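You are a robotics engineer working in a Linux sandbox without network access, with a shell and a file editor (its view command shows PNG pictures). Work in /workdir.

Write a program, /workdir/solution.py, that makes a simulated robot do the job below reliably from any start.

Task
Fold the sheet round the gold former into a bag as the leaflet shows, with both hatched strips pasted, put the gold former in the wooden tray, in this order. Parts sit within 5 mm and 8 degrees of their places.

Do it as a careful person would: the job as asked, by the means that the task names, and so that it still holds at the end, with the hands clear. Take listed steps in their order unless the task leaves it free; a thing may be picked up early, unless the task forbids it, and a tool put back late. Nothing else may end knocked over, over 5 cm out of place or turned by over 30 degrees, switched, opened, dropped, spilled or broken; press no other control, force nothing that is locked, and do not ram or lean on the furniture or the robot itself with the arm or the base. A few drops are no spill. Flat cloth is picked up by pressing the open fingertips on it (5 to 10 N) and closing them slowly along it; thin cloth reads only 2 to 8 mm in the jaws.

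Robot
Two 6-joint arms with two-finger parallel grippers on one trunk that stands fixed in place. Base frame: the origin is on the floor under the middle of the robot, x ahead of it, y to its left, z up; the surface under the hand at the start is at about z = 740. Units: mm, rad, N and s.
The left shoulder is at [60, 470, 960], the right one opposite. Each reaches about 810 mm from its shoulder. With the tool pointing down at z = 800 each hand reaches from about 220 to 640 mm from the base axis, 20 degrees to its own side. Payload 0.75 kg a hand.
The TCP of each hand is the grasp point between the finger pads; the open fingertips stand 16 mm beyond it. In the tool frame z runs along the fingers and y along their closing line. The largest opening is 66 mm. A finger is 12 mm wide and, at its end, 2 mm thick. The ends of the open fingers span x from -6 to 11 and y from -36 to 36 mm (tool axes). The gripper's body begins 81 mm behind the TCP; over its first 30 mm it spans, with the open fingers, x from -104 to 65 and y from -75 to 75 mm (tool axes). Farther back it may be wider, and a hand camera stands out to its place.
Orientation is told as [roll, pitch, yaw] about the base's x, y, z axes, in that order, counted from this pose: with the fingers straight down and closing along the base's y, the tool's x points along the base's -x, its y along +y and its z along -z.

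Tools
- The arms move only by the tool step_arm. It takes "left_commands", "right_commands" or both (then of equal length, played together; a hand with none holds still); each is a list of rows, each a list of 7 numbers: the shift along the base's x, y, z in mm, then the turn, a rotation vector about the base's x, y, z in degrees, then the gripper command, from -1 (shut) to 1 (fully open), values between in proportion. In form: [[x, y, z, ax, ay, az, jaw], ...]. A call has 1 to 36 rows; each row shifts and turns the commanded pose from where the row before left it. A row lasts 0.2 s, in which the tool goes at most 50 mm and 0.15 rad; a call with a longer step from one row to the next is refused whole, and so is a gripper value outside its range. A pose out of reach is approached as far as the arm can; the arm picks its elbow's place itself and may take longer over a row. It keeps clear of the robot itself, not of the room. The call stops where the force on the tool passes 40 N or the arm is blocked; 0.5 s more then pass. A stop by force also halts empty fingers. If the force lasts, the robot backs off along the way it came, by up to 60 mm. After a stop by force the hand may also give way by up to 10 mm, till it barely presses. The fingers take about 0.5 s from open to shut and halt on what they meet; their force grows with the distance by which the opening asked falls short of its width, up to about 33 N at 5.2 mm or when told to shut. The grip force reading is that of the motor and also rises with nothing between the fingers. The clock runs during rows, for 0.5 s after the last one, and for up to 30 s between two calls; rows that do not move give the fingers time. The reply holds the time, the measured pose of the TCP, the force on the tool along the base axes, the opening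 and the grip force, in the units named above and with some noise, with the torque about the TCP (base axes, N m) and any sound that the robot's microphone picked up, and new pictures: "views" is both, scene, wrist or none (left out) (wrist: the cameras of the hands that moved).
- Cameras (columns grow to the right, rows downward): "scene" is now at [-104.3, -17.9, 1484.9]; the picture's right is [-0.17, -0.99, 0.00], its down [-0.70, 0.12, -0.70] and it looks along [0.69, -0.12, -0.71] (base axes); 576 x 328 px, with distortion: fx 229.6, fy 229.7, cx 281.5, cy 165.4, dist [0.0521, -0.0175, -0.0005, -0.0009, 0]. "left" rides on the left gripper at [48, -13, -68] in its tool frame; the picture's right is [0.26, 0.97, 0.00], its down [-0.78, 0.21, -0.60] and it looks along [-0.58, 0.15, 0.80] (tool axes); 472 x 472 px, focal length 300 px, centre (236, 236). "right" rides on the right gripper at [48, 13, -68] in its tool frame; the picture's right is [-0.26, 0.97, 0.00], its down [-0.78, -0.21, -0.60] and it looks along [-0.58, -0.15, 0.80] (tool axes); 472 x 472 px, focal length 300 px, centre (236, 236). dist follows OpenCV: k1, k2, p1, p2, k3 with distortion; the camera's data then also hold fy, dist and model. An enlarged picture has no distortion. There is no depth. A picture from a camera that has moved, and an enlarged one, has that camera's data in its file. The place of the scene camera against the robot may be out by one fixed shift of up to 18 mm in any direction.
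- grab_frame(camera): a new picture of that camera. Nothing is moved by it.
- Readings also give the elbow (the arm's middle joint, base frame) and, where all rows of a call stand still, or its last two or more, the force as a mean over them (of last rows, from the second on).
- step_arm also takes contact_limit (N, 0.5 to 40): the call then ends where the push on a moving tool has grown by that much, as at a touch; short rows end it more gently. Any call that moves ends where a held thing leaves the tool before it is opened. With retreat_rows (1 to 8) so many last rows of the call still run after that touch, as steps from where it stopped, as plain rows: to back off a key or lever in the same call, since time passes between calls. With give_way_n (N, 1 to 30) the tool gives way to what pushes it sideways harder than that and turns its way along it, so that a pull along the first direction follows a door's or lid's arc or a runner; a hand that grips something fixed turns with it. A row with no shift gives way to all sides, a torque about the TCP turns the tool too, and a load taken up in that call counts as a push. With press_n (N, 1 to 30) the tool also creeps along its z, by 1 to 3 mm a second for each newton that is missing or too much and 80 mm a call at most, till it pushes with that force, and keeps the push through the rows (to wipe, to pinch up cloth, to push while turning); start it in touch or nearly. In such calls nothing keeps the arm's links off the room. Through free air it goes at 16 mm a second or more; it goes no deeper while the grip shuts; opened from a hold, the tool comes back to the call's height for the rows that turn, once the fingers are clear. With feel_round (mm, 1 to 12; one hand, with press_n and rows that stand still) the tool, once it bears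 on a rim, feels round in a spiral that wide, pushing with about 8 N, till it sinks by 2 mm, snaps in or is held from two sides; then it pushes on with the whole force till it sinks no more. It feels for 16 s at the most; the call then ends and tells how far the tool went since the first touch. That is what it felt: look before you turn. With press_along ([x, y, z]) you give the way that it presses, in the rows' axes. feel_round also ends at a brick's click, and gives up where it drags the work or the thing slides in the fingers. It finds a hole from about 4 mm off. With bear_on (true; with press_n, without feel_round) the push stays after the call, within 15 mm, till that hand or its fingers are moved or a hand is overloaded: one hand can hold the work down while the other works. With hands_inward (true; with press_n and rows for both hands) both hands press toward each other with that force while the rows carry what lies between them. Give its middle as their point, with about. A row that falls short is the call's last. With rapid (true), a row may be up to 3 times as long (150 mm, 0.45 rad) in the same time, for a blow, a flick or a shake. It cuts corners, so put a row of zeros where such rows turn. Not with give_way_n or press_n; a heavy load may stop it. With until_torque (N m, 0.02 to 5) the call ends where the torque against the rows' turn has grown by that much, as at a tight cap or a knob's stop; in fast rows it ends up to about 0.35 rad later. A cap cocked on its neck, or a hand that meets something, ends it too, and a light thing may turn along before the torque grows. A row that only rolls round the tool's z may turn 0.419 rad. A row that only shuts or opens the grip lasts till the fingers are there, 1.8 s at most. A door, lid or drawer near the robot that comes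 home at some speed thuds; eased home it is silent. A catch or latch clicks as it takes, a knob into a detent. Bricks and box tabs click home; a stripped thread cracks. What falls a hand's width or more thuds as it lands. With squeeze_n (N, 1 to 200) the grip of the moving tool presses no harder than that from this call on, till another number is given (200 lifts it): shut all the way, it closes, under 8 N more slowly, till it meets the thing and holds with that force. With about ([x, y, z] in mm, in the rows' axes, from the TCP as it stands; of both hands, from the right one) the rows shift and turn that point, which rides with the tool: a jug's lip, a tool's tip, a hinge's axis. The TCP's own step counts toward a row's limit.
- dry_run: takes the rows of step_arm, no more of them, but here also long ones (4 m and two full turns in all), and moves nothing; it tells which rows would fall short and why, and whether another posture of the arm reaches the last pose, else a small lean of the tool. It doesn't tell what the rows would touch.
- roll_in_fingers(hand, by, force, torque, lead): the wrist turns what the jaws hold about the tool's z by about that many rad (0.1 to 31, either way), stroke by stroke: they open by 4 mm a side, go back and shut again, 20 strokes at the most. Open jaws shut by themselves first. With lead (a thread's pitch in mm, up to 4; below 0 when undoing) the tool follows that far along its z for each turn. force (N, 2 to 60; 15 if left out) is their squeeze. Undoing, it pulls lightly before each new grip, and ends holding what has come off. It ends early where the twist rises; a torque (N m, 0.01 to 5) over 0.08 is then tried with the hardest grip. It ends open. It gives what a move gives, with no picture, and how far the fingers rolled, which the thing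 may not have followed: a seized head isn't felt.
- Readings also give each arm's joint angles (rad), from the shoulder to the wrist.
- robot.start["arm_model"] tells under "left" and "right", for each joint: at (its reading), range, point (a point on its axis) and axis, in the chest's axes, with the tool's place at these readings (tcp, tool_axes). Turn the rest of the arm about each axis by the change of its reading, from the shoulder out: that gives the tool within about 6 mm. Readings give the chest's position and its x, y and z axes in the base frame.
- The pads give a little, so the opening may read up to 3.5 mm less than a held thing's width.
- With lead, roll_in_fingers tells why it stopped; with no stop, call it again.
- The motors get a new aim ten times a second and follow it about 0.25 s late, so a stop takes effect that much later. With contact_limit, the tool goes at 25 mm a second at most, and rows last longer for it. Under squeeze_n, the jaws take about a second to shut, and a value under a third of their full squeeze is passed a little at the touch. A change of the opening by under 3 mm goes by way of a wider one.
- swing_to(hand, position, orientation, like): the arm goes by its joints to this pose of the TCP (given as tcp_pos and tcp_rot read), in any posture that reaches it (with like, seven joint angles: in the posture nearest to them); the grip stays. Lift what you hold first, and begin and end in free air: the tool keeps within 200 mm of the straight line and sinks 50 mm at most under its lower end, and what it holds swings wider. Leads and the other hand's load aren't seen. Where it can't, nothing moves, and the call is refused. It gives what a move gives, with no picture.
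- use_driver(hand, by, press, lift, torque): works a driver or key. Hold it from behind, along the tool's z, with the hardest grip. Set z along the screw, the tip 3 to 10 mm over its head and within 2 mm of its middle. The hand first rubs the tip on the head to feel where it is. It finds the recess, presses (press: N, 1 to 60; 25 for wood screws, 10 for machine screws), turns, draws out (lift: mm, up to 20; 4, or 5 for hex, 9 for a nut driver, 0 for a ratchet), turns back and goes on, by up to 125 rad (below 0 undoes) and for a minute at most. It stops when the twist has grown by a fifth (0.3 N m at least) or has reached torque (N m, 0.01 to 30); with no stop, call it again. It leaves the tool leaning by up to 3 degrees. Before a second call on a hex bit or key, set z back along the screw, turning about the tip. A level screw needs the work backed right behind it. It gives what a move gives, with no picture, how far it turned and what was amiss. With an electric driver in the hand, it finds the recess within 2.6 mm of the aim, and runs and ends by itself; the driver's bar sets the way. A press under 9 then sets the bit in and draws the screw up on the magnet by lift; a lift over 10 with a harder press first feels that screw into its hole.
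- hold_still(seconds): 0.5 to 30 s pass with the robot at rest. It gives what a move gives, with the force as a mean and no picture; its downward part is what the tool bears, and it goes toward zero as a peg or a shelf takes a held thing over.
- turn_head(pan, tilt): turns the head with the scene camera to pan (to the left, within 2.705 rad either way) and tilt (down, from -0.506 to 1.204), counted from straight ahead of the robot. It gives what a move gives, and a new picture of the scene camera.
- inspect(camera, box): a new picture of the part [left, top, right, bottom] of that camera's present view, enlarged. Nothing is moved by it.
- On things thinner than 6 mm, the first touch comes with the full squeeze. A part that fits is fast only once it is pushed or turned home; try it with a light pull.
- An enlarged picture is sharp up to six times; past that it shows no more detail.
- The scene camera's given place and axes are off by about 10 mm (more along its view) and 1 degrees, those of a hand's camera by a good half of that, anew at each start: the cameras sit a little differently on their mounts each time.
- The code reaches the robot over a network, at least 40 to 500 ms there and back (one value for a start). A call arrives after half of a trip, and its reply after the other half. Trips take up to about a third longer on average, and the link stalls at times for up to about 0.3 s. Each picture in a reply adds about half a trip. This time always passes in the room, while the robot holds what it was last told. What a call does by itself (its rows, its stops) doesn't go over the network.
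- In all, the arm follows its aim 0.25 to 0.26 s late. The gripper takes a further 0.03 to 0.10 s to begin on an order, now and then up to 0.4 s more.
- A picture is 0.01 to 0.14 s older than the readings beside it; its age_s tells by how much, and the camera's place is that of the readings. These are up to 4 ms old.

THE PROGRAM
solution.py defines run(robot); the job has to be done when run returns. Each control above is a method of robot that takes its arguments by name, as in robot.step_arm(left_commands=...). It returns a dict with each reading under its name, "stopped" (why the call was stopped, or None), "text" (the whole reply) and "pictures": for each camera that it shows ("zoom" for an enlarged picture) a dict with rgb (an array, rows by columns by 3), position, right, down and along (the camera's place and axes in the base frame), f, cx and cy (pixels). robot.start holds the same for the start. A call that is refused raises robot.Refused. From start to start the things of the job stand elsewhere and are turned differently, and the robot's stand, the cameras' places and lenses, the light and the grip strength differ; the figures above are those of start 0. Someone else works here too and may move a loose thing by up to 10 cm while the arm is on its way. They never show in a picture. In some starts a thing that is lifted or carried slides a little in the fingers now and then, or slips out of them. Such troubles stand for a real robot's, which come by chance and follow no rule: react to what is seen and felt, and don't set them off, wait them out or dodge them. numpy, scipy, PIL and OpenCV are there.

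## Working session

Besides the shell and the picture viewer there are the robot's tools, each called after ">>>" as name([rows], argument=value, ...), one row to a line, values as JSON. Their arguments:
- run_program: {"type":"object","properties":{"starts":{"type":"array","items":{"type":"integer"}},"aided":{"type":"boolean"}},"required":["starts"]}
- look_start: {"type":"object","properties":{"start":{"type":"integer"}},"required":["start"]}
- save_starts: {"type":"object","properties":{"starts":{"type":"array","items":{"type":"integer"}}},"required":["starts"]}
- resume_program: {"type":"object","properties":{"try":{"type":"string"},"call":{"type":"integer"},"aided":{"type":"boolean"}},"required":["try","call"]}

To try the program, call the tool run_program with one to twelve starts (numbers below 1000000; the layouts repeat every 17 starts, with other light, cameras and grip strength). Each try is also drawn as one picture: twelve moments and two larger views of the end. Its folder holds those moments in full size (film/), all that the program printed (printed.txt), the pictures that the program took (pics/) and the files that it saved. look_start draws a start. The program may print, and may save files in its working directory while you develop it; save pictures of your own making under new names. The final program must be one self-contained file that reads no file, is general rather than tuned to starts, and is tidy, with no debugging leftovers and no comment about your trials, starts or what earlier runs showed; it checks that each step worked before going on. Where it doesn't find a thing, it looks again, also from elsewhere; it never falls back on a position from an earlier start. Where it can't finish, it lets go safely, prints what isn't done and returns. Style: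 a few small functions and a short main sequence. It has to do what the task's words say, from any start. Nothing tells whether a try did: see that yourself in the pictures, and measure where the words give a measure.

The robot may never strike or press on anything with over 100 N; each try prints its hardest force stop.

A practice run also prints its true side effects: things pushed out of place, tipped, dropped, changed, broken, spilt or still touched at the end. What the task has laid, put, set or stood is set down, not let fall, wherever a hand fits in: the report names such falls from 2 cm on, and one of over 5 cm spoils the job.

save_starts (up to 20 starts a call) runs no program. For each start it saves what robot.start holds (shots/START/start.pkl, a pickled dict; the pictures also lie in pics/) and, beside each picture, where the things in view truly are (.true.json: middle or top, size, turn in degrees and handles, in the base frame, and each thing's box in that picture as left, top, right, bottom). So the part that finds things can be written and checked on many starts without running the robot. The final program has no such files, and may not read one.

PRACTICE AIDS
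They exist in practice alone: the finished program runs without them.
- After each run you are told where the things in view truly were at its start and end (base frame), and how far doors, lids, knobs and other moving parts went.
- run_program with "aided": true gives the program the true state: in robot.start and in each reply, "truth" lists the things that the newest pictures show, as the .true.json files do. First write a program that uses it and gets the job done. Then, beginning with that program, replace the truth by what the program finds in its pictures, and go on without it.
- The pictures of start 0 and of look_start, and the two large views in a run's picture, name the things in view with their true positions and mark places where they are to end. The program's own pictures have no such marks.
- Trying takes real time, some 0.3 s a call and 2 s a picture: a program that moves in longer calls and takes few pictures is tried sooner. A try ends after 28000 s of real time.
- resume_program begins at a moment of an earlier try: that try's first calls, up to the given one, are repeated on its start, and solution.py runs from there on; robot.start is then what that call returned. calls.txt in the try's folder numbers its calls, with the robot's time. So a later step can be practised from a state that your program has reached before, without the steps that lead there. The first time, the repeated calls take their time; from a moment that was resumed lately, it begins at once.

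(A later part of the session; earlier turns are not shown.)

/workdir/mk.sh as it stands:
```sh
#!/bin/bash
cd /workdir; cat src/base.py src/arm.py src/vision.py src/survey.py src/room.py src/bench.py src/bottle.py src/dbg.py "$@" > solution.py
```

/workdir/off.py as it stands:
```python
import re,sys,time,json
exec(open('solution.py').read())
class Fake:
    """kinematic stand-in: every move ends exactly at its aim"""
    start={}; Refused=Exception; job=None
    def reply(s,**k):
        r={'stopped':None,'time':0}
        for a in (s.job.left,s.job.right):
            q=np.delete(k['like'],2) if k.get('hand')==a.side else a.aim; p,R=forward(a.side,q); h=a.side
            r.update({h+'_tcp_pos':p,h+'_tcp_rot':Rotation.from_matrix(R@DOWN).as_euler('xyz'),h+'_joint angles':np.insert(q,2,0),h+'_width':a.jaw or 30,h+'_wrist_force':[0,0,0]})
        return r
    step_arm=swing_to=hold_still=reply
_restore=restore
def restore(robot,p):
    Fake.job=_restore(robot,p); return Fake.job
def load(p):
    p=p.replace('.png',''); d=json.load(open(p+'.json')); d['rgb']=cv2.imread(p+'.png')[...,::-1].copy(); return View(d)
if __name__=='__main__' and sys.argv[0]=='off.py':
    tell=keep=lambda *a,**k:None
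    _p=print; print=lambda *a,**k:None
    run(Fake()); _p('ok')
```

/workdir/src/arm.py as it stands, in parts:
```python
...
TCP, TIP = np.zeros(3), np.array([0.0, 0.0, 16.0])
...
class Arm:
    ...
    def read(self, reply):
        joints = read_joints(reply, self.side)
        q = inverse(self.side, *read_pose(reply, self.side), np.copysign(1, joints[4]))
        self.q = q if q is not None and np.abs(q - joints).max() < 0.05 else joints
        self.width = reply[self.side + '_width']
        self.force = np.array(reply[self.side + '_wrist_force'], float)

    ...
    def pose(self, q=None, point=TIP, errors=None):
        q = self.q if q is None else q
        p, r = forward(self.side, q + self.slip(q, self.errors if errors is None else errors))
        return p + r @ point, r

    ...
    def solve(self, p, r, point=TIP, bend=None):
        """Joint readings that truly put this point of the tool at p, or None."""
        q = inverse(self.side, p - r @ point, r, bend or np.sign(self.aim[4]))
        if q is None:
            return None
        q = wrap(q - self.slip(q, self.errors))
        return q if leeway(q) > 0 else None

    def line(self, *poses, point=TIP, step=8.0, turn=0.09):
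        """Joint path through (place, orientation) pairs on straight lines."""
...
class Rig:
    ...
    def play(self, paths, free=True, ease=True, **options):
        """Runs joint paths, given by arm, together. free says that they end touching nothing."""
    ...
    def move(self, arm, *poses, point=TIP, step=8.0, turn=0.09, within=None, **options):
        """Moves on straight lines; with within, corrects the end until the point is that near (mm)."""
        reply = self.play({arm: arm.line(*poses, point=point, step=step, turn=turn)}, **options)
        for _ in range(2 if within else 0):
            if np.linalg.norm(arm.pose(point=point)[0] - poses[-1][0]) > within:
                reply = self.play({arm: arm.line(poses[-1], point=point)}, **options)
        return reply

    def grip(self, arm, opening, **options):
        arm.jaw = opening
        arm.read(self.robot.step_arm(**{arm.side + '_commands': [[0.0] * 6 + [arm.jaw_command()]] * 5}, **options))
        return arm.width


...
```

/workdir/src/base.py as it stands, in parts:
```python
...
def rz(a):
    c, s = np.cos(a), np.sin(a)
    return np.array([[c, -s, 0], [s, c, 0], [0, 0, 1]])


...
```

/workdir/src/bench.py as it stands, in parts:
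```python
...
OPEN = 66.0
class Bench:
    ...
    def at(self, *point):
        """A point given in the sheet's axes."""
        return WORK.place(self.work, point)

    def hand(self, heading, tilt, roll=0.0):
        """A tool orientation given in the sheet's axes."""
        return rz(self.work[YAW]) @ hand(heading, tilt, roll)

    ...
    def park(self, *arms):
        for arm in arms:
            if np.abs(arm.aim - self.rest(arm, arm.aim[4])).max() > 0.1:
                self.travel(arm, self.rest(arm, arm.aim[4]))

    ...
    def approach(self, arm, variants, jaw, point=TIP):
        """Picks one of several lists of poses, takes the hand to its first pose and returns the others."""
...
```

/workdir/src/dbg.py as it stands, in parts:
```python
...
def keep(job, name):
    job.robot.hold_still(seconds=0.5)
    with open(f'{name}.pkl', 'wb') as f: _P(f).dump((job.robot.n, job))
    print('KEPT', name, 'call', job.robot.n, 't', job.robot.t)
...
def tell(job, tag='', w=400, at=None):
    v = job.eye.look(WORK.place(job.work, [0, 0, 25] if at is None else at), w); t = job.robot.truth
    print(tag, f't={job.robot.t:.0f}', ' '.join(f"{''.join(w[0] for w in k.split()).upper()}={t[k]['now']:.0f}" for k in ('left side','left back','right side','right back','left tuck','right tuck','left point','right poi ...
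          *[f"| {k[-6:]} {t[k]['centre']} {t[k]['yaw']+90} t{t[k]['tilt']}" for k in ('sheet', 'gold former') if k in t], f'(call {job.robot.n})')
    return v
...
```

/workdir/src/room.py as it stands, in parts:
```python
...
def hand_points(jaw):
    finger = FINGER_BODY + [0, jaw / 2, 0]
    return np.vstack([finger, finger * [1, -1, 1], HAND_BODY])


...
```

View /workdir/pics/m1.png

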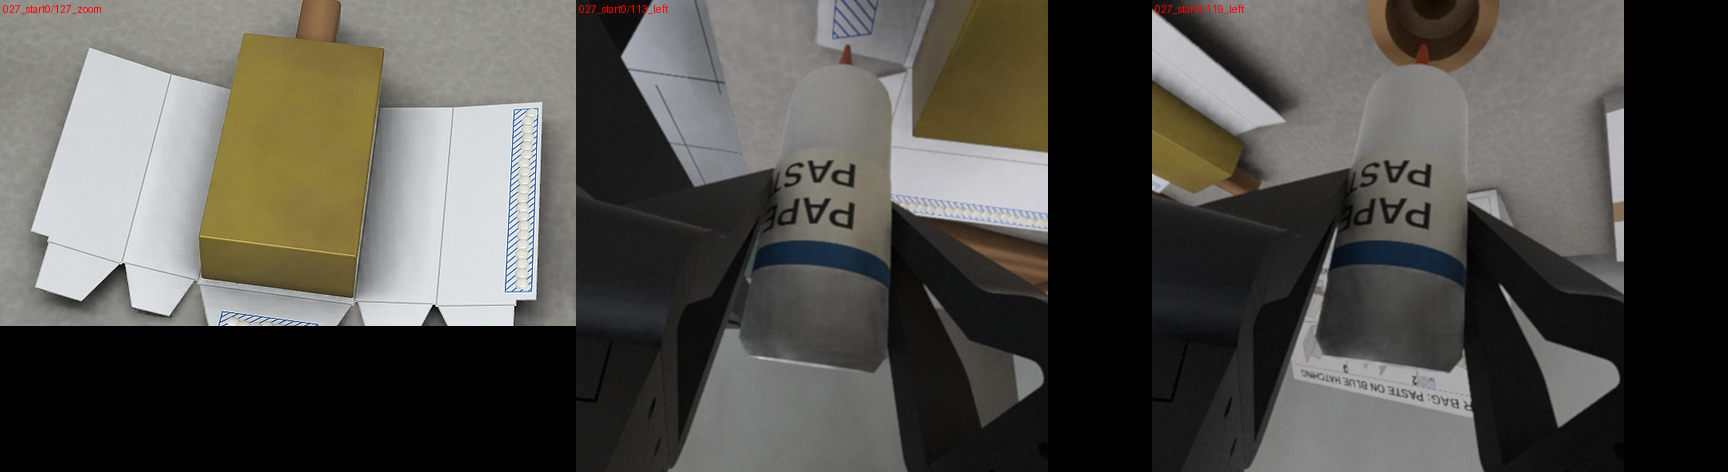

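```bash
cd /workdir
cat > exp/e10.py <<'E'
U = np.array([1., 0, 0])
def side_poses(s, sign, keys): return [(s.at(0, sign * v - 0.6, z), s.hand(-90 * sign, t)) for v, z, t in keys]
RAISE = ((174, 70, 42), (165, 14, 42), (149, 12, 42), (141, 38, 42), (120, 66, 46), (86, 76, 52), (54, 44, 55))
def both(s, keys, **kw):
    s.rig.play({a: a.line(*side_poses(s, sg, keys), step=6) for a, sg in ((s.left, 1), (s.right, -1))}, **kw)
def press(s, arm, pose, f):
    arm.push = np.array(f, float); s.move(arm, pose, free=False, ease=False); print('press', arm.pose()[0] - pose[0], arm.force)
def tube(s):
    L, R = s.left, s.right
    for a, sg in ((L, 1), (R, -1)): s.approach(a, [side_poses(s, sg, RAISE)], OPEN)
    both(s, RAISE[1:2]); both(s, RAISE[2:5], free=False); tell(s, 'half'); both(s, RAISE[5:], free=False); tell(s, 'sides')
    for a, sg, keys in ((L, 1, ((60, 50, 55), (56, 86, 55), (33, 76, 55), (27, 57, 55))), (R, -1, ((60, 50, 55), (56, 94, 55), (15, 84, 55), (0, 58, 55)))):
        ps = side_poses(s, sg, keys); s.move(a, *ps, step=6, free=False); press(s, a, ps[-1], -10 * Z); tell(s, 'back')
def lift(s, arm, d=(0, 0, 25)):
    arm.push = 0 * Z; p, r = arm.pose(); s.move(arm, (p + rz(s.work[YAW]) @ d, r))
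def tuck(s, arm, sign):
    P = ((-102, 85, 70), (-102, 66, 26), (-98, 45, 26), (-95, 30, 26))
    ps = s.approach(arm, [[(s.at(u, sign * v, z), s.hand(-h * sign, 54)) for u, v, z in P] for h in (65, 72, 80, 85)], 0)
    s.move(arm, ps[0]); s.move(arm, *ps[1:], step=4, free=False); print(arm.pose()[0] - ps[-1][0]); tell(s, 'tuck in', at=END)
    s.move(arm, *ps[-2::-1], free=False); s.park(arm); tell(s, 'tuck out', at=END)
END = (-50, 0, 20)
E
cat > exp/r.py <<'E'
def run(robot):
    j = restore(robot, '/workdir/runs/027_start0/pasted.pkl'); L = j.left; R = j.right
    tube(j); lift(j, R); lift(j, L); j.park(R); tell(j, 'both up', at=END); keep(j, 'tube')
    tuck(j, L, 1); tuck(j, R, -1); keep(j, 'tucks')
    ps = j.approach(L, [[(j.at(u, 0, z), j.hand(0, 22)) for u, z in ((-104, 100), (-104, 58), (-102, 42), (-94, 32), (-84, 30))]], 32)
    j.move(L, ps[0])
    for p in ps[1:]: j.move(L, p, step=4, free=False); tell(j, 'points', at=END)
    lift(j, L, (-20, 0, 10)); lift(j, L, (0, 0, 60)); j.park(L); tell(j, 'free', at=END)
E
./mk.sh exp/e10.py exp/r.py && python off.py
```

```text
ok
```

>>> resume_program(try="027_start0", call=94, aided=true)

```text
start 0: the program ran to its end; ended at 447 s after 53 calls; force stops 0; side effects: none; picture: runs/028_start0/film.png
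truly, at the start (base frame, mm): white scored sheet middle [352.0, 237.0, 740.0], turned -88.0 degrees; gold former middle [386.0, 238.0, 765.0], turned -88.0 degrees; tray top [466.0, -188.0, 745.0], turned -100.0 degrees; white scored sheet right point flap middle [262.0, 106.0, 759.0], turned to -0.0 degrees (shut 90.0, open 0.0); white scored sheet right back flap middle [358.0, 108.0, 760.0], turned to 6.4 degrees (shut 90.0, open 0.0); paste bottle middle [430.0, 430.0, 821.0], turned -90.0 degrees; white scored sheet right tuck flap middle [263.0, 158.0, 746.0], turned to -0.0 degrees (shut 90.0, open 0.0); white scored sheet right side flap middle [357.0, 162.0, 746.0], turned to 11.4 degrees (shut 90.0, open 0.0); white scored sheet left back flap middle [348.0, 365.0, 760.0], turned to 6.4 degrees (shut 90.0, open 0.0); white scored sheet left point flap middle [251.0, 359.0, 759.0], turned to -0.0 degrees (shut 90.0, open 0.0); white scored sheet left side flap middle [351.0, 311.0, 745.0], turned to 11.4 degrees (shut 90.0, open 0.0); white scored sheet left tuck flap middle [257.0, 307.0, 745.0], turned to -0.0 degrees (shut 90.0, open 0.0); white scored sheet bottom flap middle [250.0, 233.0, 748.0], turned to 19.9 degrees (shut 90.0, open 0.0); wooden tray middle [466.0, -188.0, 750.0], turned -100.0 degrees
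truly, at the end (base frame, mm): white scored sheet middle [409.0, 102.0, 740.0], turned -84.0 degrees; gold former middle [443.0, 105.0, 765.0], turned -84.0 degrees; tray top [466.0, -188.0, 745.0], turned -100.0 degrees
truly, parts that move: white scored sheet right point flap turns from 90 (shut) to 0 (open) degrees: -0 at the start, -2.2 to 42.9 on the way, 19.4 at the end; white scored sheet right back flap turns from 90 (shut) to 0 (open) degrees: 6.4 at the start, 5.1 to 90.5 on the way, 90.4 at the end; white scored sheet right tuck flap turns from 90 (shut) to 0 (open) degrees: -0 at the start, -0 to 34.1 on the way, 15.8 at the end; white scored sheet right side flap turns from 90 (shut) to 0 (open) degrees: 11.4 at the start, 9.4 to 90.5 on the way, 90.5 at the end; white scored sheet left back flap turns from 90 (shut) to 0 (open) degrees: 6.4 at the start, 6.4 to 89.6 on the way, 89.6 at the end; white scored sheet left point flap turns from 90 (shut) to 0 (open) degrees: -0 at the start, -0 to 45.4 on the way, 20.9 at the end; white scored sheet left side flap turns from 90 (shut) to 0 (open) degrees: 11.4 at the start, 11.4 to 91.2 on the way, 91.2 at the end; white scored sheet left tuck flap turns from 90 (shut) to 0 (open) degrees: -0 at the start, -0 to 9.5 on the way, 1.2 at the end
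half t=316 LS=39 LB=16 RS=39 RB=16 LT=-0 RT=-0 LP=-0 RP=-0 B=16 | sheet [392.0, 105.0, 740.0] 2.0 t0 | former [425.0, 106.0, 765.0] 2.0 t0 (call 99)
sides t=321 LS=88 LB=8 RS=86 RB=7 LT=-0 RT=-0 LP=-0 RP=-0 B=16 | sheet [392.0, 105.0, 740.0] 2.0 t0 | former [425.0, 106.0, 765.0] 2.0 t0 (call 101)
press [ 1.  -0.1  0.8] [ 2.  -2.4  5.3]
back t=327 LS=91 LB=90 RS=87 RB=7 LT=-0 RT=-0 LP=-0 RP=-0 B=16 | sheet [392.0, 105.0, 740.0] 2.0 t0 | former [425.0, 106.0, 765.0] 2.0 t0 (call 104)
press [-0.3  0.1  1.1] [-0.5  0.5  7. ]
back t=334 LS=91 LB=90 RS=90 RB=90 LT=-0 RT=-0 LP=-0 RP=-0 B=16 | sheet [392.0, 105.0, 740.0] 2.0 t0 | former [425.0, 106.0, 765.0] 2.0 t0 (call 107)
both up t=348 LS=91 LB=90 RS=90 RB=90 LT=-0 RT=-0 LP=-0 RP=-0 B=16 | sheet [392.0, 105.0, 740.0] 2.0 t0 | former [425.0, 106.0, 765.0] 2.0 t0 (call 112)
KEPT tube call 113 t 349.7
[-1.2  0.5 -1.4]
tuck in t=373 LS=91 LB=90 RS=90 RB=90 LT=10 RT=-0 LP=-0 RP=-0 B=16 | sheet [396.0, 96.0, 740.0] 8.0 t0 | former [430.0, 101.0, 765.0] 8.0 t0 (call 119)
tuck out t=385 LS=91 LB=90 RS=90 RB=90 LT=1 RT=-0 LP=-0 RP=-0 B=16 | sheet [396.0, 96.0, 740.0] 8.0 t0 | former [430.0, 101.0, 765.0] 8.0 t0 (call 123)
[-1.7 -0.5 -1.3]
tuck in t=401 LS=91 LB=90 RS=90 RB=90 LT=1 RT=34 LP=-0 RP=-2 B=16 | sheet [402.0, 102.0, 740.0] 6.0 t0 | former [435.0, 105.0, 765.0] 6.0 t0 (call 128)
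tuck out t=413 LS=91 LB=90 RS=90 RB=90 LT=1 RT=16 LP=-0 RP=-1 B=16 | sheet [402.0, 102.0, 740.0] 6.0 t0 | former [436.0, 105.0, 765.0] 6.0 t0 (call 132)
KEPT tucks call 133 t 414.0
points t=428 LS=91 LB=90 RS=90 RB=90 LT=1 RT=16 LP=15 RP=15 B=16 | sheet [402.0, 102.0, 740.0] 6.0 t0 | former [436.0, 105.0, 765.0] 6.0 t0 (call 138)
points t=430 LS=91 LB=90 RS=90 RB=90 LT=1 RT=16 LP=39 RP=38 B=16 | sheet [403.0, 102.0, 740.0] 6.0 t0 | former [437.0, 105.0, 765.0] 6.0 t0 (call 140)
points t=432 LS=91 LB=90 RS=90 RB=90 LT=1 RT=16 LP=45 RP=43 B=16 | sheet [409.0, 102.0, 740.0] 6.0 t0 | former [443.0, 105.0, 765.0] 6.0 t0 (call 142)
free t=447 LS=91 LB=90 RS=90 RB=90 LT=1 RT=16 LP=21 RP=19 B=16 | sheet [409.0, 102.0, 740.0] 6.0 t0 | former [443.0, 105.0, 765.0] 6.0 t0 (call 147)
```

```bash
cd /workdir
cat >> exp/e10.py <<'E'
def hold(s, arm, sign, u=20, v=12, f=15, t=45):
    ps = s.approach(arm, [[(s.at(u, sign * v, z), s.hand(-90 * sign, t)) for z in (85, 55.5)]], OPEN)
    s.move(arm, ps[0], free=False); press(s, arm, ps[0], -f * Z)
E
cat > exp/r.py <<'E'
def run(robot):
    s = restore(robot, '/workdir/runs/028_start0/tube.pkl'); L = s.left; R = s.right
    hold(s, R, -1, u=-10, f=18)
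    P = ((-102, 85, 70), (-102, 66, 24), (-98, 45, 24), (-92, 34, 24))
    ps = s.approach(L, [[(s.at(u, v, z), s.hand(-h, 54)) for u, v, z in P] for h in (65, 72, 80, 85)], 0)
    s.move(L, ps[0])
    for f, w in ((0, 0), (0, 8), (4, 0), (8, 0), (13, 0), (18, 0)):
        s.move(L, *ps[1:], step=4, free=False)
        if f: press(s, L, ps[-1], f * U)
        if w: s.robot.hold_still(seconds=w)
        tell(s, f'in {f} {w}', at=END); L.push = 0 * Z
        s.move(L, *ps[-2::-1], free=False); tell(s, 'out', at=END)
E
./mk.sh exp/e10.py exp/r.py && python off.py
```

```text
ok
```

>>> resume_program(try="028_start0", call=113, aided=true)

```text
start 0: the program ran to its end; ended at 430 s after 37 calls; force stops 0; side effects: bg right back is still touched; picture: runs/029_start0/film.png
truly, at the start (base frame, mm): white scored sheet middle [352.0, 237.0, 740.0], turned -88.0 degrees; gold former middle [386.0, 238.0, 765.0], turned -88.0 degrees; tray top [466.0, -188.0, 745.0], turned -100.0 degrees; white scored sheet right point flap middle [262.0, 106.0, 759.0], turned to -0.0 degrees (shut 90.0, open 0.0); white scored sheet right back flap middle [358.0, 108.0, 760.0], turned to 6.4 degrees (shut 90.0, open 0.0); paste bottle middle [430.0, 430.0, 821.0], turned -90.0 degrees; white scored sheet right tuck flap middle [263.0, 158.0, 746.0], turned to -0.0 degrees (shut 90.0, open 0.0); white scored sheet right side flap middle [357.0, 162.0, 746.0], turned to 11.4 degrees (shut 90.0, open 0.0); white scored sheet left back flap middle [348.0, 365.0, 760.0], turned to 6.4 degrees (shut 90.0, open 0.0); white scored sheet left point flap middle [251.0, 359.0, 759.0], turned to -0.0 degrees (shut 90.0, open 0.0); white scored sheet left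 side flap middle [351.0, 311.0, 745.0], turned to 11.4 degrees (shut 90.0, open 0.0); white scored sheet left tuck flap middle [257.0, 307.0, 745.0], turned to -0.0 degrees (shut 90.0, open 0.0); white scored sheet bottom flap middle [250.0, 233.0, 748.0], turned to 19.9 degrees (shut 90.0, open 0.0); wooden tray middle [466.0, -188.0, 750.0], turned -100.0 degrees
truly, at the end (base frame, mm): white scored sheet middle [397.0, 103.0, 740.0], turned -90.0 degrees; gold former middle [431.0, 102.0, 765.0], turned -90.0 degrees; tray top [466.0, -188.0, 745.0], turned -100.0 degrees; white scored sheet right back flap middle [398.0, 84.0, 791.0], turned to 91.0 degrees (shut 90.0, open 0.0); white scored sheet left tuck flap middle [307.0, 145.0, 765.0], turned to 35.5 degrees (shut 90.0, open 0.0); white scored sheet left back flap middle [398.0, 121.0, 790.0], turned to 89.1 degrees (shut 90.0, open 0.0); white scored sheet right side flap middle [398.0, 53.0, 766.0], turned to 89.9 degrees (shut 90.0, open 0.0); white scored sheet left point flap middle [301.0, 123.0, 790.0], turned to 0.0 degrees (shut 90.0, open 0.0); white scored sheet right point flap middle [301.0, 81.0, 791.0], turned to 0.0 degrees (shut 90.0, open 0.0); white scored sheet bottom flap middle [294.0, 103.0, 747.0], turned to 16.6 degrees (shut 90.0, open 0.0); white scored sheet left side flap middle [398.0, 152.0, 765.0], turned to 91.7 degrees (shut 90.0, open 0.0); white scored sheet right tuck flap middle [305.0, 53.0, 766.0], turned to -0.0 degrees (shut 90.0, open 0.0); wooden tray middle [466.0, -188.0, 750.0], turned -100.0 degrees; paste bottle middle [428.0, 430.0, 821.0], turned -90.0 degrees; leaflet middle [763.0, 179.0, 873.0], turned -92.0 degrees
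truly, parts that move: white scored sheet right point flap turns from 90 (shut) to 0 (open) degrees: -0 at the start, -0 to -0 on the way, 0 at the end; white scored sheet right back flap turns from 90 (shut) to 0 (open) degrees: 6.4 at the start, 5.1 to 91 on the way, 91 at the end; white scored sheet right tuck flap turns from 90 (shut) to 0 (open) degrees: -0 at the start, -0 to -0 on the way, -0 at the end; white scored sheet right side flap turns from 90 (shut) to 0 (open) degrees: 11.4 at the start, 10.6 to 90.5 on the way, 89.9 at the end; white scored sheet left back flap turns from 90 (shut) to 0 (open) degrees: 6.4 at the start, 6.4 to 89.6 on the way, 89.1 at the end; white scored sheet left point flap turns from 90 (shut) to 0 (open) degrees: -0 at the start, -0 to -0 on the way, 0 at the end; white scored sheet left side flap turns from 90 (shut) to 0 (open) degrees: 11.4 at the start, 11.4 to 91.8 on the way, 91.7 at the end; white scored sheet left tuck flap turns from 90 (shut) to 0 (open) degrees: -0 at the start, -0 to 67.8 on the way, 35.5 at the end
press [-2.5  0.   2.2] [ 7.   7.7 15.3]
in 0 0 t=386 LS=91 LB=89 RS=90 RB=91 LT=50 RT=-0 LP=0 RP=0 B=16 | sheet [392.0, 105.0, 740.0] 2.0 t0 | former [425.0, 106.0, 765.0] 2.0 t0 (call 123)
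out t=388 LS=91 LB=89 RS=90 RB=91 LT=24 RT=-0 LP=0 RP=0 B=16 | sheet [392.0, 105.0, 740.0] 2.0 t0 | former [425.0, 106.0, 765.0] 2.0 t0 (call 125)
in 0 8 t=400 LS=92 LB=89 RS=90 RB=91 LT=53 RT=-0 LP=0 RP=0 B=16 | sheet [392.0, 105.0, 740.0] 2.0 t0 | former [425.0, 106.0, 765.0] 2.0 t0 (call 128)
out t=402 LS=92 LB=89 RS=90 RB=91 LT=28 RT=-0 LP=0 RP=0 B=16 | sheet [392.0, 105.0, 740.0] 2.0 t0 | former [425.0, 106.0, 765.0] 2.0 t0 (call 130)
press [ 1.8  1.1 -0.9] [-3.5  2.8  0.3]
in 4 0 t=407 LS=92 LB=89 RS=90 RB=91 LT=58 RT=-0 LP=0 RP=0 B=16 | sheet [392.0, 105.0, 740.0] 2.0 t0 | former [425.0, 106.0, 765.0] 2.0 t0 (call 133)
out t=409 LS=92 LB=89 RS=90 RB=91 LT=30 RT=-0 LP=0 RP=0 B=16 | sheet [392.0, 105.0, 740.0] 2.0 t0 | former [425.0, 106.0, 765.0] 2.0 t0 (call 135)
press [ 3.9  1.8 -0.1] [-7.5  2.3 -2.6]
in 8 0 t=414 LS=92 LB=89 RS=90 RB=91 LT=64 RT=-0 LP=0 RP=0 B=16 | sheet [392.0, 105.0, 740.0] 2.0 t0 | former [425.0, 106.0, 765.0] 2.0 t0 (call 138)
out t=416 LS=92 LB=89 RS=90 RB=91 LT=32 RT=-0 LP=0 RP=0 B=16 | sheet [392.0, 105.0, 740.0] 2.0 t0 | former [425.0, 106.0, 765.0] 2.0 t0 (call 140)
press [ 4.9  2.5 -0.2] [-8.9  4.9 -2.7]
in 13 0 t=420 LS=92 LB=89 RS=90 RB=91 LT=65 RT=-0 LP=0 RP=0 B=17 | sheet [392.0, 105.0, 740.0] 2.0 t0 | former [425.0, 105.0, 765.0] 2.0 t0 (call 143)
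out t=423 LS=92 LB=89 RS=90 RB=91 LT=34 RT=-0 LP=0 RP=0 B=17 | sheet [392.0, 105.0, 740.0] 2.0 t0 | former [426.0, 105.0, 765.0] 2.0 t0 (call 145)
press [11.9  3.8  0.6] [-10.2   4.2  -4.8]
in 18 0 t=427 LS=92 LB=89 RS=90 RB=91 LT=68 RT=-0 LP=0 RP=0 B=17 | sheet [397.0, 103.0, 740.0] 0.0 t0 | former [430.0, 103.0, 765.0] 0.0 t0 (call 148)
out t=430 LS=92 LB=89 RS=90 RB=91 LT=36 RT=-0 LP=0 RP=0 B=17 | sheet [397.0, 103.0, 740.0] 0.0 t0 | former [431.0, 102.0, 765.0] 0.0 t0 (call 150)
```

```bash
cd /workdir && cat > exp/r.py <<'E'
def run(robot):
    s = restore(robot, '/workdir/runs/028_start0/tube.pkl'); L = s.left; R = s.right
    ps = s.approach(R, [[(s.at(106, -0, z), s.hand(90, 25, 90 * k)) for z in (95, 50)] for k in (1, -1)], 0) if 0 else None
    ps = s.approach(R, [[(s.at(122, 0, z), s.hand(0, -12)) for z in (90, 30)]], 60, TCP); s.move(R, ps[0], point=TCP, within=1.5); print(s.grip(R, 0))
    ps = s.approach(L, [[(s.at(u, 0, z), s.hand(0, 23)) for u, z in ((-106, 100), (-106, 58), (-102, 42), (-95, 32), (-85, 30))]], 32)
    s.move(L, ps[0])
    for f, w in ((0, 0), (3, 0), (6, 0), (12, 0), (18, 0), (18, 5)):
        s.move(L, *ps[1:], step=4, free=False)
        if f: press(s, L, ps[-1], f * U)
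        if w: s.robot.hold_still(seconds=w)
        tell(s, f'in {f} {w}', at=END); L.push = 0 * Z
        s.move(L, *ps[-2::-1], free=False); tell(s, 'out', at=END)
E
cat > t.py <<'E'
exec(open('off.py').read())
s=restore(Fake(),'runs/028_start0/tube.pkl'); L=s.left; R=s.right
for t in (0,-12,-20,-30):
    p,r=s.at(122,0,30),s.hand(0,t); q=R.solve(p,r,TCP); A=p+hand_points(28)@r.T
    p2,r2=s.at(-85,0,30),s.hand(0,23); B=p2+(hand_points(32)-TIP)@r2.T
    print(t,None if q is None else np.degrees(q),cdist(A,B).min())
for u,t in ((20,45),(45,45),(45,60)):
    p,r=s.at(u,-12,55),s.hand(90,t); A=p+(hand_points(66)-TIP)@r.T; print(u,t,cdist(A,B).min())
E
./mk.sh exp/e10.py exp/r.py && python t.py
```

```text
0 None 85.86642036083688
-12 None 105.80083225905057
-20 None 121.63673669863758
-30 None 132.65904054613256
20 45 24.11737493861683
45 45 45.20209637665971
45 60 57.58473260338755
```

```bash
cd /workdir && sed -i '3,4d' exp/r.py && sed -i '2a\    hold(s, R, -1, u=42, f=22, t=50)' exp/r.py && ./mk.sh exp/e10.py exp/r.py && python off.py
```

```text
Traceback (most recent call last):
  File "/workdir/off.py", line 21, in <module>
    run(Fake()); _p('ok')
    ~~~^^^^^^^^
  File "<string>", line 1187, in run
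  File "<string>", line 896, in approach
  File "<string>", line 857, in travel
Trouble: no clear way for the left arm
```

```bash
cd /workdir && python - <<'E'
L=open('exp/r.py').read().split('\n'); L[2],L[3]=L[3],L[2]; open('exp/r.py','w').write('\n'.join(L))
E
./mk.sh exp/e10.py exp/r.py && python off.py
```

```text
ok
```

>>> resume_program(try="028_start0", call=113, aided=true)

```text
start 0: the program ran to its end; ended at 426 s after 37 calls; force stops 0; side effects: bg right back is still touched; picture: runs/030_start0/film.png
truly, at the start (base frame, mm): white scored sheet middle [352.0, 237.0, 740.0], turned -88.0 degrees; gold former middle [386.0, 238.0, 765.0], turned -88.0 degrees; tray top [466.0, -188.0, 745.0], turned -100.0 degrees; white scored sheet right point flap middle [262.0, 106.0, 759.0], turned to -0.0 degrees (shut 90.0, open 0.0); white scored sheet right back flap middle [358.0, 108.0, 760.0], turned to 6.4 degrees (shut 90.0, open 0.0); paste bottle middle [430.0, 430.0, 821.0], turned -90.0 degrees; white scored sheet right tuck flap middle [263.0, 158.0, 746.0], turned to -0.0 degrees (shut 90.0, open 0.0); white scored sheet right side flap middle [357.0, 162.0, 746.0], turned to 11.4 degrees (shut 90.0, open 0.0); white scored sheet left back flap middle [348.0, 365.0, 760.0], turned to 6.4 degrees (shut 90.0, open 0.0); white scored sheet left point flap middle [251.0, 359.0, 759.0], turned to -0.0 degrees (shut 90.0, open 0.0); white scored sheet left side flap middle [351.0, 311.0, 745.0], turned to 11.4 degrees (shut 90.0, open 0.0); white scored sheet left tuck flap middle [257.0, 307.0, 745.0], turned to -0.0 degrees (shut 90.0, open 0.0); white scored sheet bottom flap middle [250.0, 233.0, 748.0],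 turned to 19.9 degrees (shut 90.0, open 0.0); wooden tray middle [466.0, -188.0, 750.0], turned -100.0 degrees
truly, at the end (base frame, mm): gold former middle [428.0, 105.0, 765.0], turned -88.0 degrees; tray top [466.0, -188.0, 745.0], turned -100.0 degrees; white scored sheet right back flap middle [395.0, 85.0, 791.0], turned to 91.0 degrees (shut 90.0, open 0.0); white scored sheet right point flap middle [306.0, 80.0, 778.0], turned to 55.5 degrees (shut 90.0, open 0.0); white scored sheet left point flap middle [304.0, 122.0, 777.0], turned to 55.4 degrees (shut 90.0, open 0.0); white scored sheet left back flap middle [394.0, 123.0, 790.0], turned to 89.0 degrees (shut 90.0, open 0.0); white scored sheet right side flap middle [397.0, 55.0, 766.0], turned to 89.9 degrees (shut 90.0, open 0.0); white scored sheet bottom flap middle [291.0, 101.0, 747.0], turned to 16.5 degrees (shut 90.0, open 0.0); white scored sheet right tuck flap middle [303.0, 51.0, 766.0], turned to -0.0 degrees (shut 90.0, open 0.0); white scored sheet left side flap middle [393.0, 154.0, 765.0], turned to 91.8 degrees (shut 90.0, open 0.0); wooden tray middle [466.0, -188.0, 750.0], turned -100.0 degrees; leaflet middle [763.0, 179.0, 873.0], turned -92.0 degrees; paste bottle middle [428.0, 430.0, 821.0], turned -90.0 degrees
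truly, parts that move: white scored sheet right point flap turns from 90 (shut) to 0 (open) degrees: -0 at the start, -0 to 95.4 on the way, 55.5 at the end; white scored sheet right back flap turns from 90 (shut) to 0 (open) degrees: 6.4 at the start, 6.4 to 91 on the way, 91 at the end; white scored sheet right tuck flap turns from 90 (shut) to 0 (open) degrees: -0 at the start, -0 to -0 on the way, -0 at the end; white scored sheet right side flap turns from 90 (shut) to 0 (open) degrees: 11.4 at the start, 11.4 to 90.3 on the way, 89.9 at the end; white scored sheet left back flap turns from 90 (shut) to 0 (open) degrees: 6.4 at the start, 6.4 to 89.6 on the way, 89 at the end; white scored sheet left point flap turns from 90 (shut) to 0 (open) degrees: -0 at the start, -0 to 95.4 on the way, 55.4 at the end; white scored sheet left side flap turns from 90 (shut) to 0 (open) degrees: 11.4 at the start, 11.4 to 91.8 on the way, 91.8 at the end; white scored sheet left tuck flap turns from 90 (shut) to 0 (open) degrees: -0 at the start, -0 to -0 on the way, -0 at the end
press [-0.8  1.4  2.8] [ 8.4  8.2 19.1]
in 0 0 t=379 LS=91 LB=90 RS=90 RB=91 LT=-0 RT=-0 LP=81 RP=81 B=16 | sheet [392.0, 105.0, 740.0] 2.0 t0 | former [425.0, 106.0, 765.0] 2.0 t0 (call 122)
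out t=382 LS=91 LB=90 RS=90 RB=91 LT=-0 RT=-0 LP=40 RP=40 B=16 | sheet [392.0, 105.0, 740.0] 2.0 t0 | former [425.0, 106.0, 765.0] 2.0 t0 (call 124)
press [-0.2  0.6  0.2] [-2.7  2.2 -2. ]
in 3 0 t=387 LS=91 LB=89 RS=90 RB=91 LT=-0 RT=-0 LP=84 RP=83 B=16 | sheet [392.0, 105.0, 740.0] 2.0 t0 | former [425.0, 106.0, 765.0] 2.0 t0 (call 127)
out t=390 LS=91 LB=89 RS=90 RB=91 LT=-0 RT=-0 LP=44 RP=44 B=16 | sheet [392.0, 105.0, 740.0] 2.0 t0 | former [425.0, 106.0, 765.0] 2.0 t0 (call 129)
press [0.7 1.3 1.9] [-3.2  4.3 -0.9]
in 6 0 t=395 LS=92 LB=89 RS=90 RB=91 LT=-0 RT=-0 LP=86 RP=85 B=16 | sheet [392.0, 105.0, 740.0] 2.0 t0 | former [425.0, 106.0, 765.0] 2.0 t0 (call 132)
out t=397 LS=92 LB=89 RS=90 RB=91 LT=-0 RT=-0 LP=46 RP=46 B=16 | sheet [392.0, 105.0, 740.0] 2.0 t0 | former [425.0, 106.0, 765.0] 2.0 t0 (call 134)
press [3.2 2.7 2.1] [-3.1 -1.7 -1.2]
in 12 0 t=402 LS=92 LB=89 RS=90 RB=91 LT=-0 RT=-0 LP=94 RP=94 B=16 | sheet [392.0, 105.0, 740.0] 2.0 t0 | former [425.0, 106.0, 765.0] 2.0 t0 (call 137)
out t=405 LS=92 LB=89 RS=90 RB=91 LT=-0 RT=-0 LP=50 RP=50 B=16 | sheet [392.0, 105.0, 740.0] 2.0 t0 | former [425.0, 105.0, 765.0] 2.0 t0 (call 139)
press [4.  2.2 2.6] [-6.1  0.3 -3.3]
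in 18 0 t=410 LS=92 LB=89 RS=90 RB=91 LT=-0 RT=-0 LP=95 RP=95 B=16 | sheet [392.0, 105.0, 740.0] 2.0 t0 | former [427.0, 105.0, 765.0] 2.0 t0 (call 142)
out t=413 LS=92 LB=89 RS=90 RB=91 LT=-0 RT=-0 LP=52 RP=52 B=16 | sheet [392.0, 105.0, 740.0] 2.0 t0 | former [427.0, 105.0, 765.0] 2.0 t0 (call 144)
press [4.3 2.6 2.6] [-7.5  3.1 -3.7]
in 18 5 t=423 LS=92 LB=89 RS=90 RB=91 LT=-0 RT=-0 LP=95 RP=95 B=16 | sheet [394.0, 105.0, 740.0] 2.0 t0 | former [428.0, 105.0, 765.0] 2.0 t0 (call 148)
out t=426 LS=92 LB=89 RS=90 RB=91 LT=-0 RT=-0 LP=55 RP=56 B=16 | sheet [394.0, 105.0, 740.0] 2.0 t0 | former [428.0, 105.0, 765.0] 2.0 t0 (call 150)
```

```bash
cd /workdir
cat > exp/r.py <<'E'
def run(robot):
    s = restore(robot, '/workdir/runs/028_start0/tube.pkl'); L = s.left; R = s.right
    ps = s.approach(L, [[(s.at(122, 0, z), s.hand(0, 0)) for z in (90, 26)]], 60, TCP); s.move(L, ps[0], point=TCP, within=1.5); print(s.grip(L, 0)); H = L.pose()
    P = ((-102, 85, 70), (-102, 66, 24), (-98, 45, 24), (-90, 34, 24))
    ps = s.approach(R, [[(s.at(u, -v, z), s.hand(h, 54)) for u, v, z in P] for h in (65, 72, 80, 85)], 0)
    s.move(R, ps[0])
    for f, dz in ((0, 0), (14, 0), (14, 10), (22, 0), (30, 0)):
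        s.move(R, *ps[1:], step=4, free=False)
        if f:
            R.push = f * U; L.push = -f * 0.8 * U - 8 * Z
            try: s.rig.play({R: R.line(ps[-1], (ps[-1][0] - dz * Z, ps[-1][1]), ps[-1], step=3), L: L.line(H)}, free=False, ease=False)
            except Trouble as e: print(e)
            print(R.force, L.force)
        tell(s, f'in {f} {dz}', at=END); L.push = R.push = 0 * Z
        s.rig.play({R: R.line(*ps[::-1]), L: L.line(H)}, free=False); tell(s, 'out', at=END)
E
./mk.sh exp/e10.py exp/r.py && python off.py
```

```text
Traceback (most recent call last):
  File "/workdir/off.py", line 21, in <module>
    run(Fake()); _p('ok')
    ~~~^^^^^^^^
  File "<string>", line 1186, in run
  File "<string>", line 894, in approach
Trouble: no room for the left hand
```

>>> resume_program(try="028_start0", call=113, aided=true)

```text
start 0: the program crashed; ended at 350 s after 0 calls; force stops 0; side effects: none; picture: runs/031_start0/film.png
truly, at the start (base frame, mm): white scored sheet middle [352.0, 237.0, 740.0], turned -88.0 degrees; gold former middle [386.0, 238.0, 765.0], turned -88.0 degrees; tray top [466.0, -188.0, 745.0], turned -100.0 degrees; white scored sheet right point flap middle [262.0, 106.0, 759.0], turned to -0.0 degrees (shut 90.0, open 0.0); white scored sheet right back flap middle [358.0, 108.0, 760.0], turned to 6.4 degrees (shut 90.0, open 0.0); paste bottle middle [430.0, 430.0, 821.0], turned -90.0 degrees; white scored sheet right tuck flap middle [263.0, 158.0, 746.0], turned to -0.0 degrees (shut 90.0, open 0.0); white scored sheet right side flap middle [357.0, 162.0, 746.0], turned to 11.4 degrees (shut 90.0, open 0.0); white scored sheet left back flap middle [348.0, 365.0, 760.0], turned to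 6.4 degrees (shut 90.0, open 0.0); white scored sheet left point flap middle [251.0, 359.0, 759.0], turned to -0.0 degrees (shut 90.0, open 0.0); white scored sheet left side flap middle [351.0, 311.0, 745.0], turned to 11.4 degrees (shut 90.0, open 0.0); white scored sheet left tuck flap middle [257.0, 307.0, 745.0], turned to -0.0 degrees (shut 90.0, open 0.0); white scored sheet bottom flap middle [250.0, 233.0, 748.0], turned to 19.9 degrees (shut 90.0, open 0.0); wooden tray middle [466.0, -188.0, 750.0], turned -100.0 degrees
truly, at the end (base frame, mm): gold former middle [425.0, 106.0, 765.0], turned -88.0 degrees; tray top [466.0, -188.0, 745.0], turned -100.0 degrees; white scored sheet left back flap middle [392.0, 124.0, 790.0], turned to 89.6 degrees (shut 90.0, open 0.0); white scored sheet left side flap middle [391.0, 155.0, 766.0], turned to 91.2 degrees (shut 90.0, open 0.0); white scored sheet right back flap middle [394.0, 86.0, 791.0], turned to 90.5 degrees (shut 90.0, open 0.0); white scored sheet left point flap middle [295.0, 122.0, 790.0], turned to -0.0 degrees (shut 90.0, open 0.0); white scored sheet right point flap middle [297.0, 80.0, 791.0], turned to -0.0 degrees (shut 90.0, open 0.0); white scored sheet bottom flap middle [289.0, 101.0, 747.0], turned to 16.5 degrees (shut 90.0, open 0.0); white scored sheet right tuck flap middle [302.0, 52.0, 766.0], turned to -0.0 degrees (shut 90.0, open 0.0); paste bottle middle [428.0, 430.0, 821.0], turned -90.0 degrees; wooden tray middle [466.0, -188.0, 750.0], turned -100.0 degrees; leaflet middle [763.0, 179.0, 873.0], turned -92.0 degrees
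truly, parts that move: white scored sheet right point flap turns from 90 (shut) to 0 (open) degrees: -0 at the start, -0 to -0 on the way, -0 at the end; white scored sheet right back flap turns from 90 (shut) to 0 (open) degrees: 6.4 at the start, 6.4 to 90.5 on the way, 90.5 at the end; white scored sheet right tuck flap turns from 90 (shut) to 0 (open) degrees: -0 at the start, -0 to -0 on the way, -0 at the end; white scored sheet right side flap turns from 90 (shut) to 0 (open) degrees: 11.4 at the start, 11.4 to 11.4 on the way, 11.4 at the end; white scored sheet left back flap turns from 90 (shut) to 0 (open) degrees: 6.4 at the start, 6.4 to 89.6 on the way, 89.6 at the end; white scored sheet left point flap turns from 90 (shut) to 0 (open) degrees: -0 at the start, -0 to -0 on the way, -0 at the end; white scored sheet left side flap turns from 90 (shut) to 0 (open) degrees: 11.4 at the start, 11.4 to 91.2 on the way, 91.2 at the end; white scored sheet left tuck flap turns from 90 (shut) to 0 (open) degrees: -0 at the start, -0 to -0 on the way, -0 at the end
Traceback (most recent call last):
  File "solution.py", line 1186, in run
    ps = s.approach(L, [[(s.at(122, 0, z), s.hand(0, 0)) for z in (90, 26)]], 60, TCP); s.move(L, ps[0], point=TCP, within=1.5); print(s.grip(L, 0)); H = L.pose()
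  File "solution.py", line 894, in approach
    raise Trouble(f'no room for the {arm.side} hand')
<run_path>.Trouble: no room for the left hand
```

```bash
cd /workdir && sed -i '2a\    s.room.back = 690' exp/r.py && ./mk.sh exp/e10.py exp/r.py && python off.py
```

```text
ok
```

>>> resume_program(try="028_start0", call=113, aided=true)

```text
start 0: the program ran to its end; ended at 417 s after 32 calls; force stops 0; side effects: bg former is still touched; picture: runs/032_start0/film.png
truly, at the start (base frame, mm): white scored sheet middle [352.0, 237.0, 740.0], turned -88.0 degrees; gold former middle [386.0, 238.0, 765.0], turned -88.0 degrees; tray top [466.0, -188.0, 745.0], turned -100.0 degrees; white scored sheet right point flap middle [262.0, 106.0, 759.0], turned to -0.0 degrees (shut 90.0, open 0.0); white scored sheet right back flap middle [358.0, 108.0, 760.0], turned to 6.4 degrees (shut 90.0, open 0.0); paste bottle middle [430.0, 430.0, 821.0], turned -90.0 degrees; white scored sheet right tuck flap middle [263.0, 158.0, 746.0], turned to -0.0 degrees (shut 90.0, open 0.0); white scored sheet right side flap middle [357.0, 162.0, 746.0], turned to 11.4 degrees (shut 90.0, open 0.0); white scored sheet left back flap middle [348.0, 365.0, 760.0], turned to 6.4 degrees (shut 90.0, open 0.0); white scored sheet left point flap middle [251.0, 359.0, 759.0], turned to -0.0 degrees (shut 90.0, open 0.0); white scored sheet left side flap middle [351.0, 311.0, 745.0], turned to 11.4 degrees (shut 90.0, open 0.0); white scored sheet left tuck flap middle [257.0, 307.0, 745.0], turned to -0.0 degrees (shut 90.0, open 0.0); white scored sheet bottom flap middle [250.0, 233.0, 748.0], turned to 19.9 degrees (shut 90.0, open 0.0); wooden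 tray middle [466.0, -188.0, 750.0], turned -100.0 degrees
truly, at the end (base frame, mm): white scored sheet middle [391.0, 103.0, 744.0], turned -86.0 degrees; gold former middle [424.0, 106.0, 767.0], turned -86.0 degrees; tray top [466.0, -188.0, 745.0], turned -100.0 degrees; white scored sheet right tuck flap middle [312.0, 62.0, 772.0], turned to 74.2 degrees (shut 90.0, open 0.0); white scored sheet right point flap middle [298.0, 77.0, 798.0], turned to 0.0 degrees (shut 90.0, open 0.0); white scored sheet bottom flap middle [289.0, 96.0, 754.0], turned to 16.5 degrees (shut 90.0, open 0.0); white scored sheet left point flap middle [296.0, 118.0, 796.0], turned to 0.0 degrees (shut 90.0, open 0.0); white scored sheet right side flap middle [396.0, 54.0, 770.0], turned to 91.0 degrees (shut 90.0, open 0.0); white scored sheet left tuck flap middle [297.0, 147.0, 771.0], turned to -0.0 degrees (shut 90.0, open 0.0); white scored sheet right back flap middle [395.0, 85.0, 795.0], turned to 89.9 degrees (shut 90.0, open 0.0); white scored sheet left back flap middle [392.0, 123.0, 793.0], turned to 90.2 degrees (shut 90.0, open 0.0); white scored sheet left side flap middle [390.0, 153.0, 768.0], turned to 90.6 degrees (shut 90.0, open 0.0); leaflet middle [763.0, 179.0, 873.0], turned -92.0 degrees; wooden tray middle [466.0, -188.0, 750.0], turned -100.0 degrees; paste bottle middle [428.0, 430.0, 821.0], turned -90.0 degrees; finished printed bag middle [810.0, -180.0, 820.0], turned -98.0 degrees
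truly, parts that move: white scored sheet right point flap turns from 90 (shut) to 0 (open) degrees: -0 at the start, -0 to -0 on the way, 0 at the end; white scored sheet right back flap turns from 90 (shut) to 0 (open) degrees: 6.4 at the start, 6.4 to 90.5 on the way, 89.9 at the end; white scored sheet right tuck flap turns from 90 (shut) to 0 (open) degrees: -0 at the start, -0 to 77 on the way, 74.2 at the end; white scored sheet right side flap turns from 90 (shut) to 0 (open) degrees: 11.4 at the start, 11.4 to 91 on the way, 91 at the end; white scored sheet left back flap turns from 90 (shut) to 0 (open) degrees: 6.4 at the start, 6.4 to 90.2 on the way, 90.2 at the end; white scored sheet left point flap turns from 90 (shut) to 0 (open) degrees: -0 at the start, -0 to -0 on the way, 0 at the end; white scored sheet left side flap turns from 90 (shut) to 0 (open) degrees: 11.4 at the start, 11.4 to 91.2 on the way, 90.6 at the end; white scored sheet left tuck flap turns from 90 (shut) to 0 (open) degrees: -0 at the start, -0 to -0 on the way, -0 at the end
27.5
in 0 0 t=383 LS=91 LB=90 RS=90 RB=90 LT=-0 RT=54 LP=0 RP=0 B=16 | sheet [393.0, 104.0, 741.0] 2.0 t0 | former [426.0, 104.0, 766.0] 2.0 t0 (call 123)
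out t=386 LS=91 LB=90 RS=90 RB=90 LT=-0 RT=26 LP=0 RP=0 B=16 | sheet [393.0, 102.0, 743.0] 2.0 t0 | former [426.0, 103.0, 768.0] 2.0 t0 (call 125)
[-12.   -7.7   0.5] [ 21.1 -12.    5.1]
in 14 0 t=391 LS=91 LB=90 RS=91 RB=90 LT=-0 RT=77 LP=0 RP=0 B=16 | sheet [389.0, 105.0, 741.0] 2.0 t0 | former [423.0, 106.0, 765.0] 2.0 t0 (call 128)
out t=393 LS=91 LB=90 RS=91 RB=90 LT=-0 RT=56 LP=0 RP=0 B=16 | sheet [393.0, 104.0, 741.0] 2.0 t0 | former [426.0, 105.0, 766.0] 2.0 t0 (call 130)
[-3.5  7.7 -9.1] [19.3 -7.6  3.8]
in 14 10 t=400 LS=91 LB=90 RS=91 RB=90 LT=-0 RT=70 LP=0 RP=0 B=16 | sheet [390.0, 107.0, 742.0] 3.0 t1 | former [423.0, 109.0, 766.0] 3.0 t1 (call 133)
out t=402 LS=91 LB=90 RS=91 RB=90 LT=-0 RT=63 LP=0 RP=0 B=16 | sheet [389.0, 104.0, 743.0] 2.0 t1 | former [422.0, 106.0, 767.0] 2.0 t1 (call 135)
[-16.6  -5.9   0. ] [18.4 -2.3  2.3]
in 22 0 t=407 LS=91 LB=90 RS=91 RB=90 LT=-0 RT=72 LP=0 RP=0 B=16 | sheet [389.0, 105.0, 743.0] 4.0 t1 | former [422.0, 107.0, 766.0] 4.0 t1 (call 138)
out t=410 LS=91 LB=90 RS=91 RB=90 LT=-0 RT=65 LP=0 RP=0 B=16 | sheet [394.0, 102.0, 745.0] 3.0 t1 | former [426.0, 104.0, 770.0] 3.0 t1 (call 140)
[-23.6 -10.3   2.3] [ 34.  -10.    6.1]
in 30 0 t=415 LS=91 LB=90 RS=91 RB=90 LT=-0 RT=75 LP=0 RP=0 B=16 | sheet [389.0, 105.0, 744.0] 5.0 t3 | former [423.0, 108.0, 767.0] 5.0 t3 (call 143)
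out t=417 LS=91 LB=90 RS=91 RB=90 LT=-0 RT=74 LP=0 RP=0 B=16 | sheet [391.0, 103.0, 744.0] 4.0 t2 | former [424.0, 106.0, 767.0] 4.0 t2 (call 145)
```

```bash
cd /workdir
cat > exp/r.py <<'E'
def run(robot):
    s = restore(robot, '/workdir/runs/028_start0/tube.pkl'); L = s.left; R = s.right
    ps = s.approach(L, [[(s.at(u, 0, z), s.hand(0, 10)) for u, z in ((-106, 100), (-106, 58), (-102, 42), (-95, 32), (-86, 30))]], 40)
    hold(s, R, -1, u=60, f=22, t=58)
    s.move(L, ps[0]); p, r = ps[-1]; V = np.array([0, 1., 0])
    for f, rub in ((0, 0), (5, 0), (5, 10), (10, 0), (10, 10), (16, 0), (16, 10)):
        s.move(L, *ps[1:], step=4, free=False)
        if f: press(s, L, ps[-1], f * U)
        if rub: s.move(L, (p + rub * V, r), (p - rub * V, r), (p, r), step=4, free=False, ease=False); print(L.pose()[0] - p, L.force)
        tell(s, f'in {f} {rub}', at=END); L.push = 0 * Z
        s.move(L, *ps[-2::-1], free=False); tell(s, 'out', at=END)
E
./mk.sh exp/e10.py exp/r.py && python off.py; cat > t.py <<'E'
exec(open('off.py').read())
s=restore(Fake(),'runs/028_start0/tube.pkl'); L=s.left; R=s.right
p2,r2=s.at(-85,0,30),s.hand(0,10); B=p2+(hand_points(40)-TIP)@r2.T
for u,t in ((60,58),):
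    p,r=s.at(u,-12,55),s.hand(90,t); A=p+(hand_points(66)-TIP)@r.T; print(u,t,cdist(A,B).min())
E
python t.py
```

```text
ok
60 58 39.137321911245074
```

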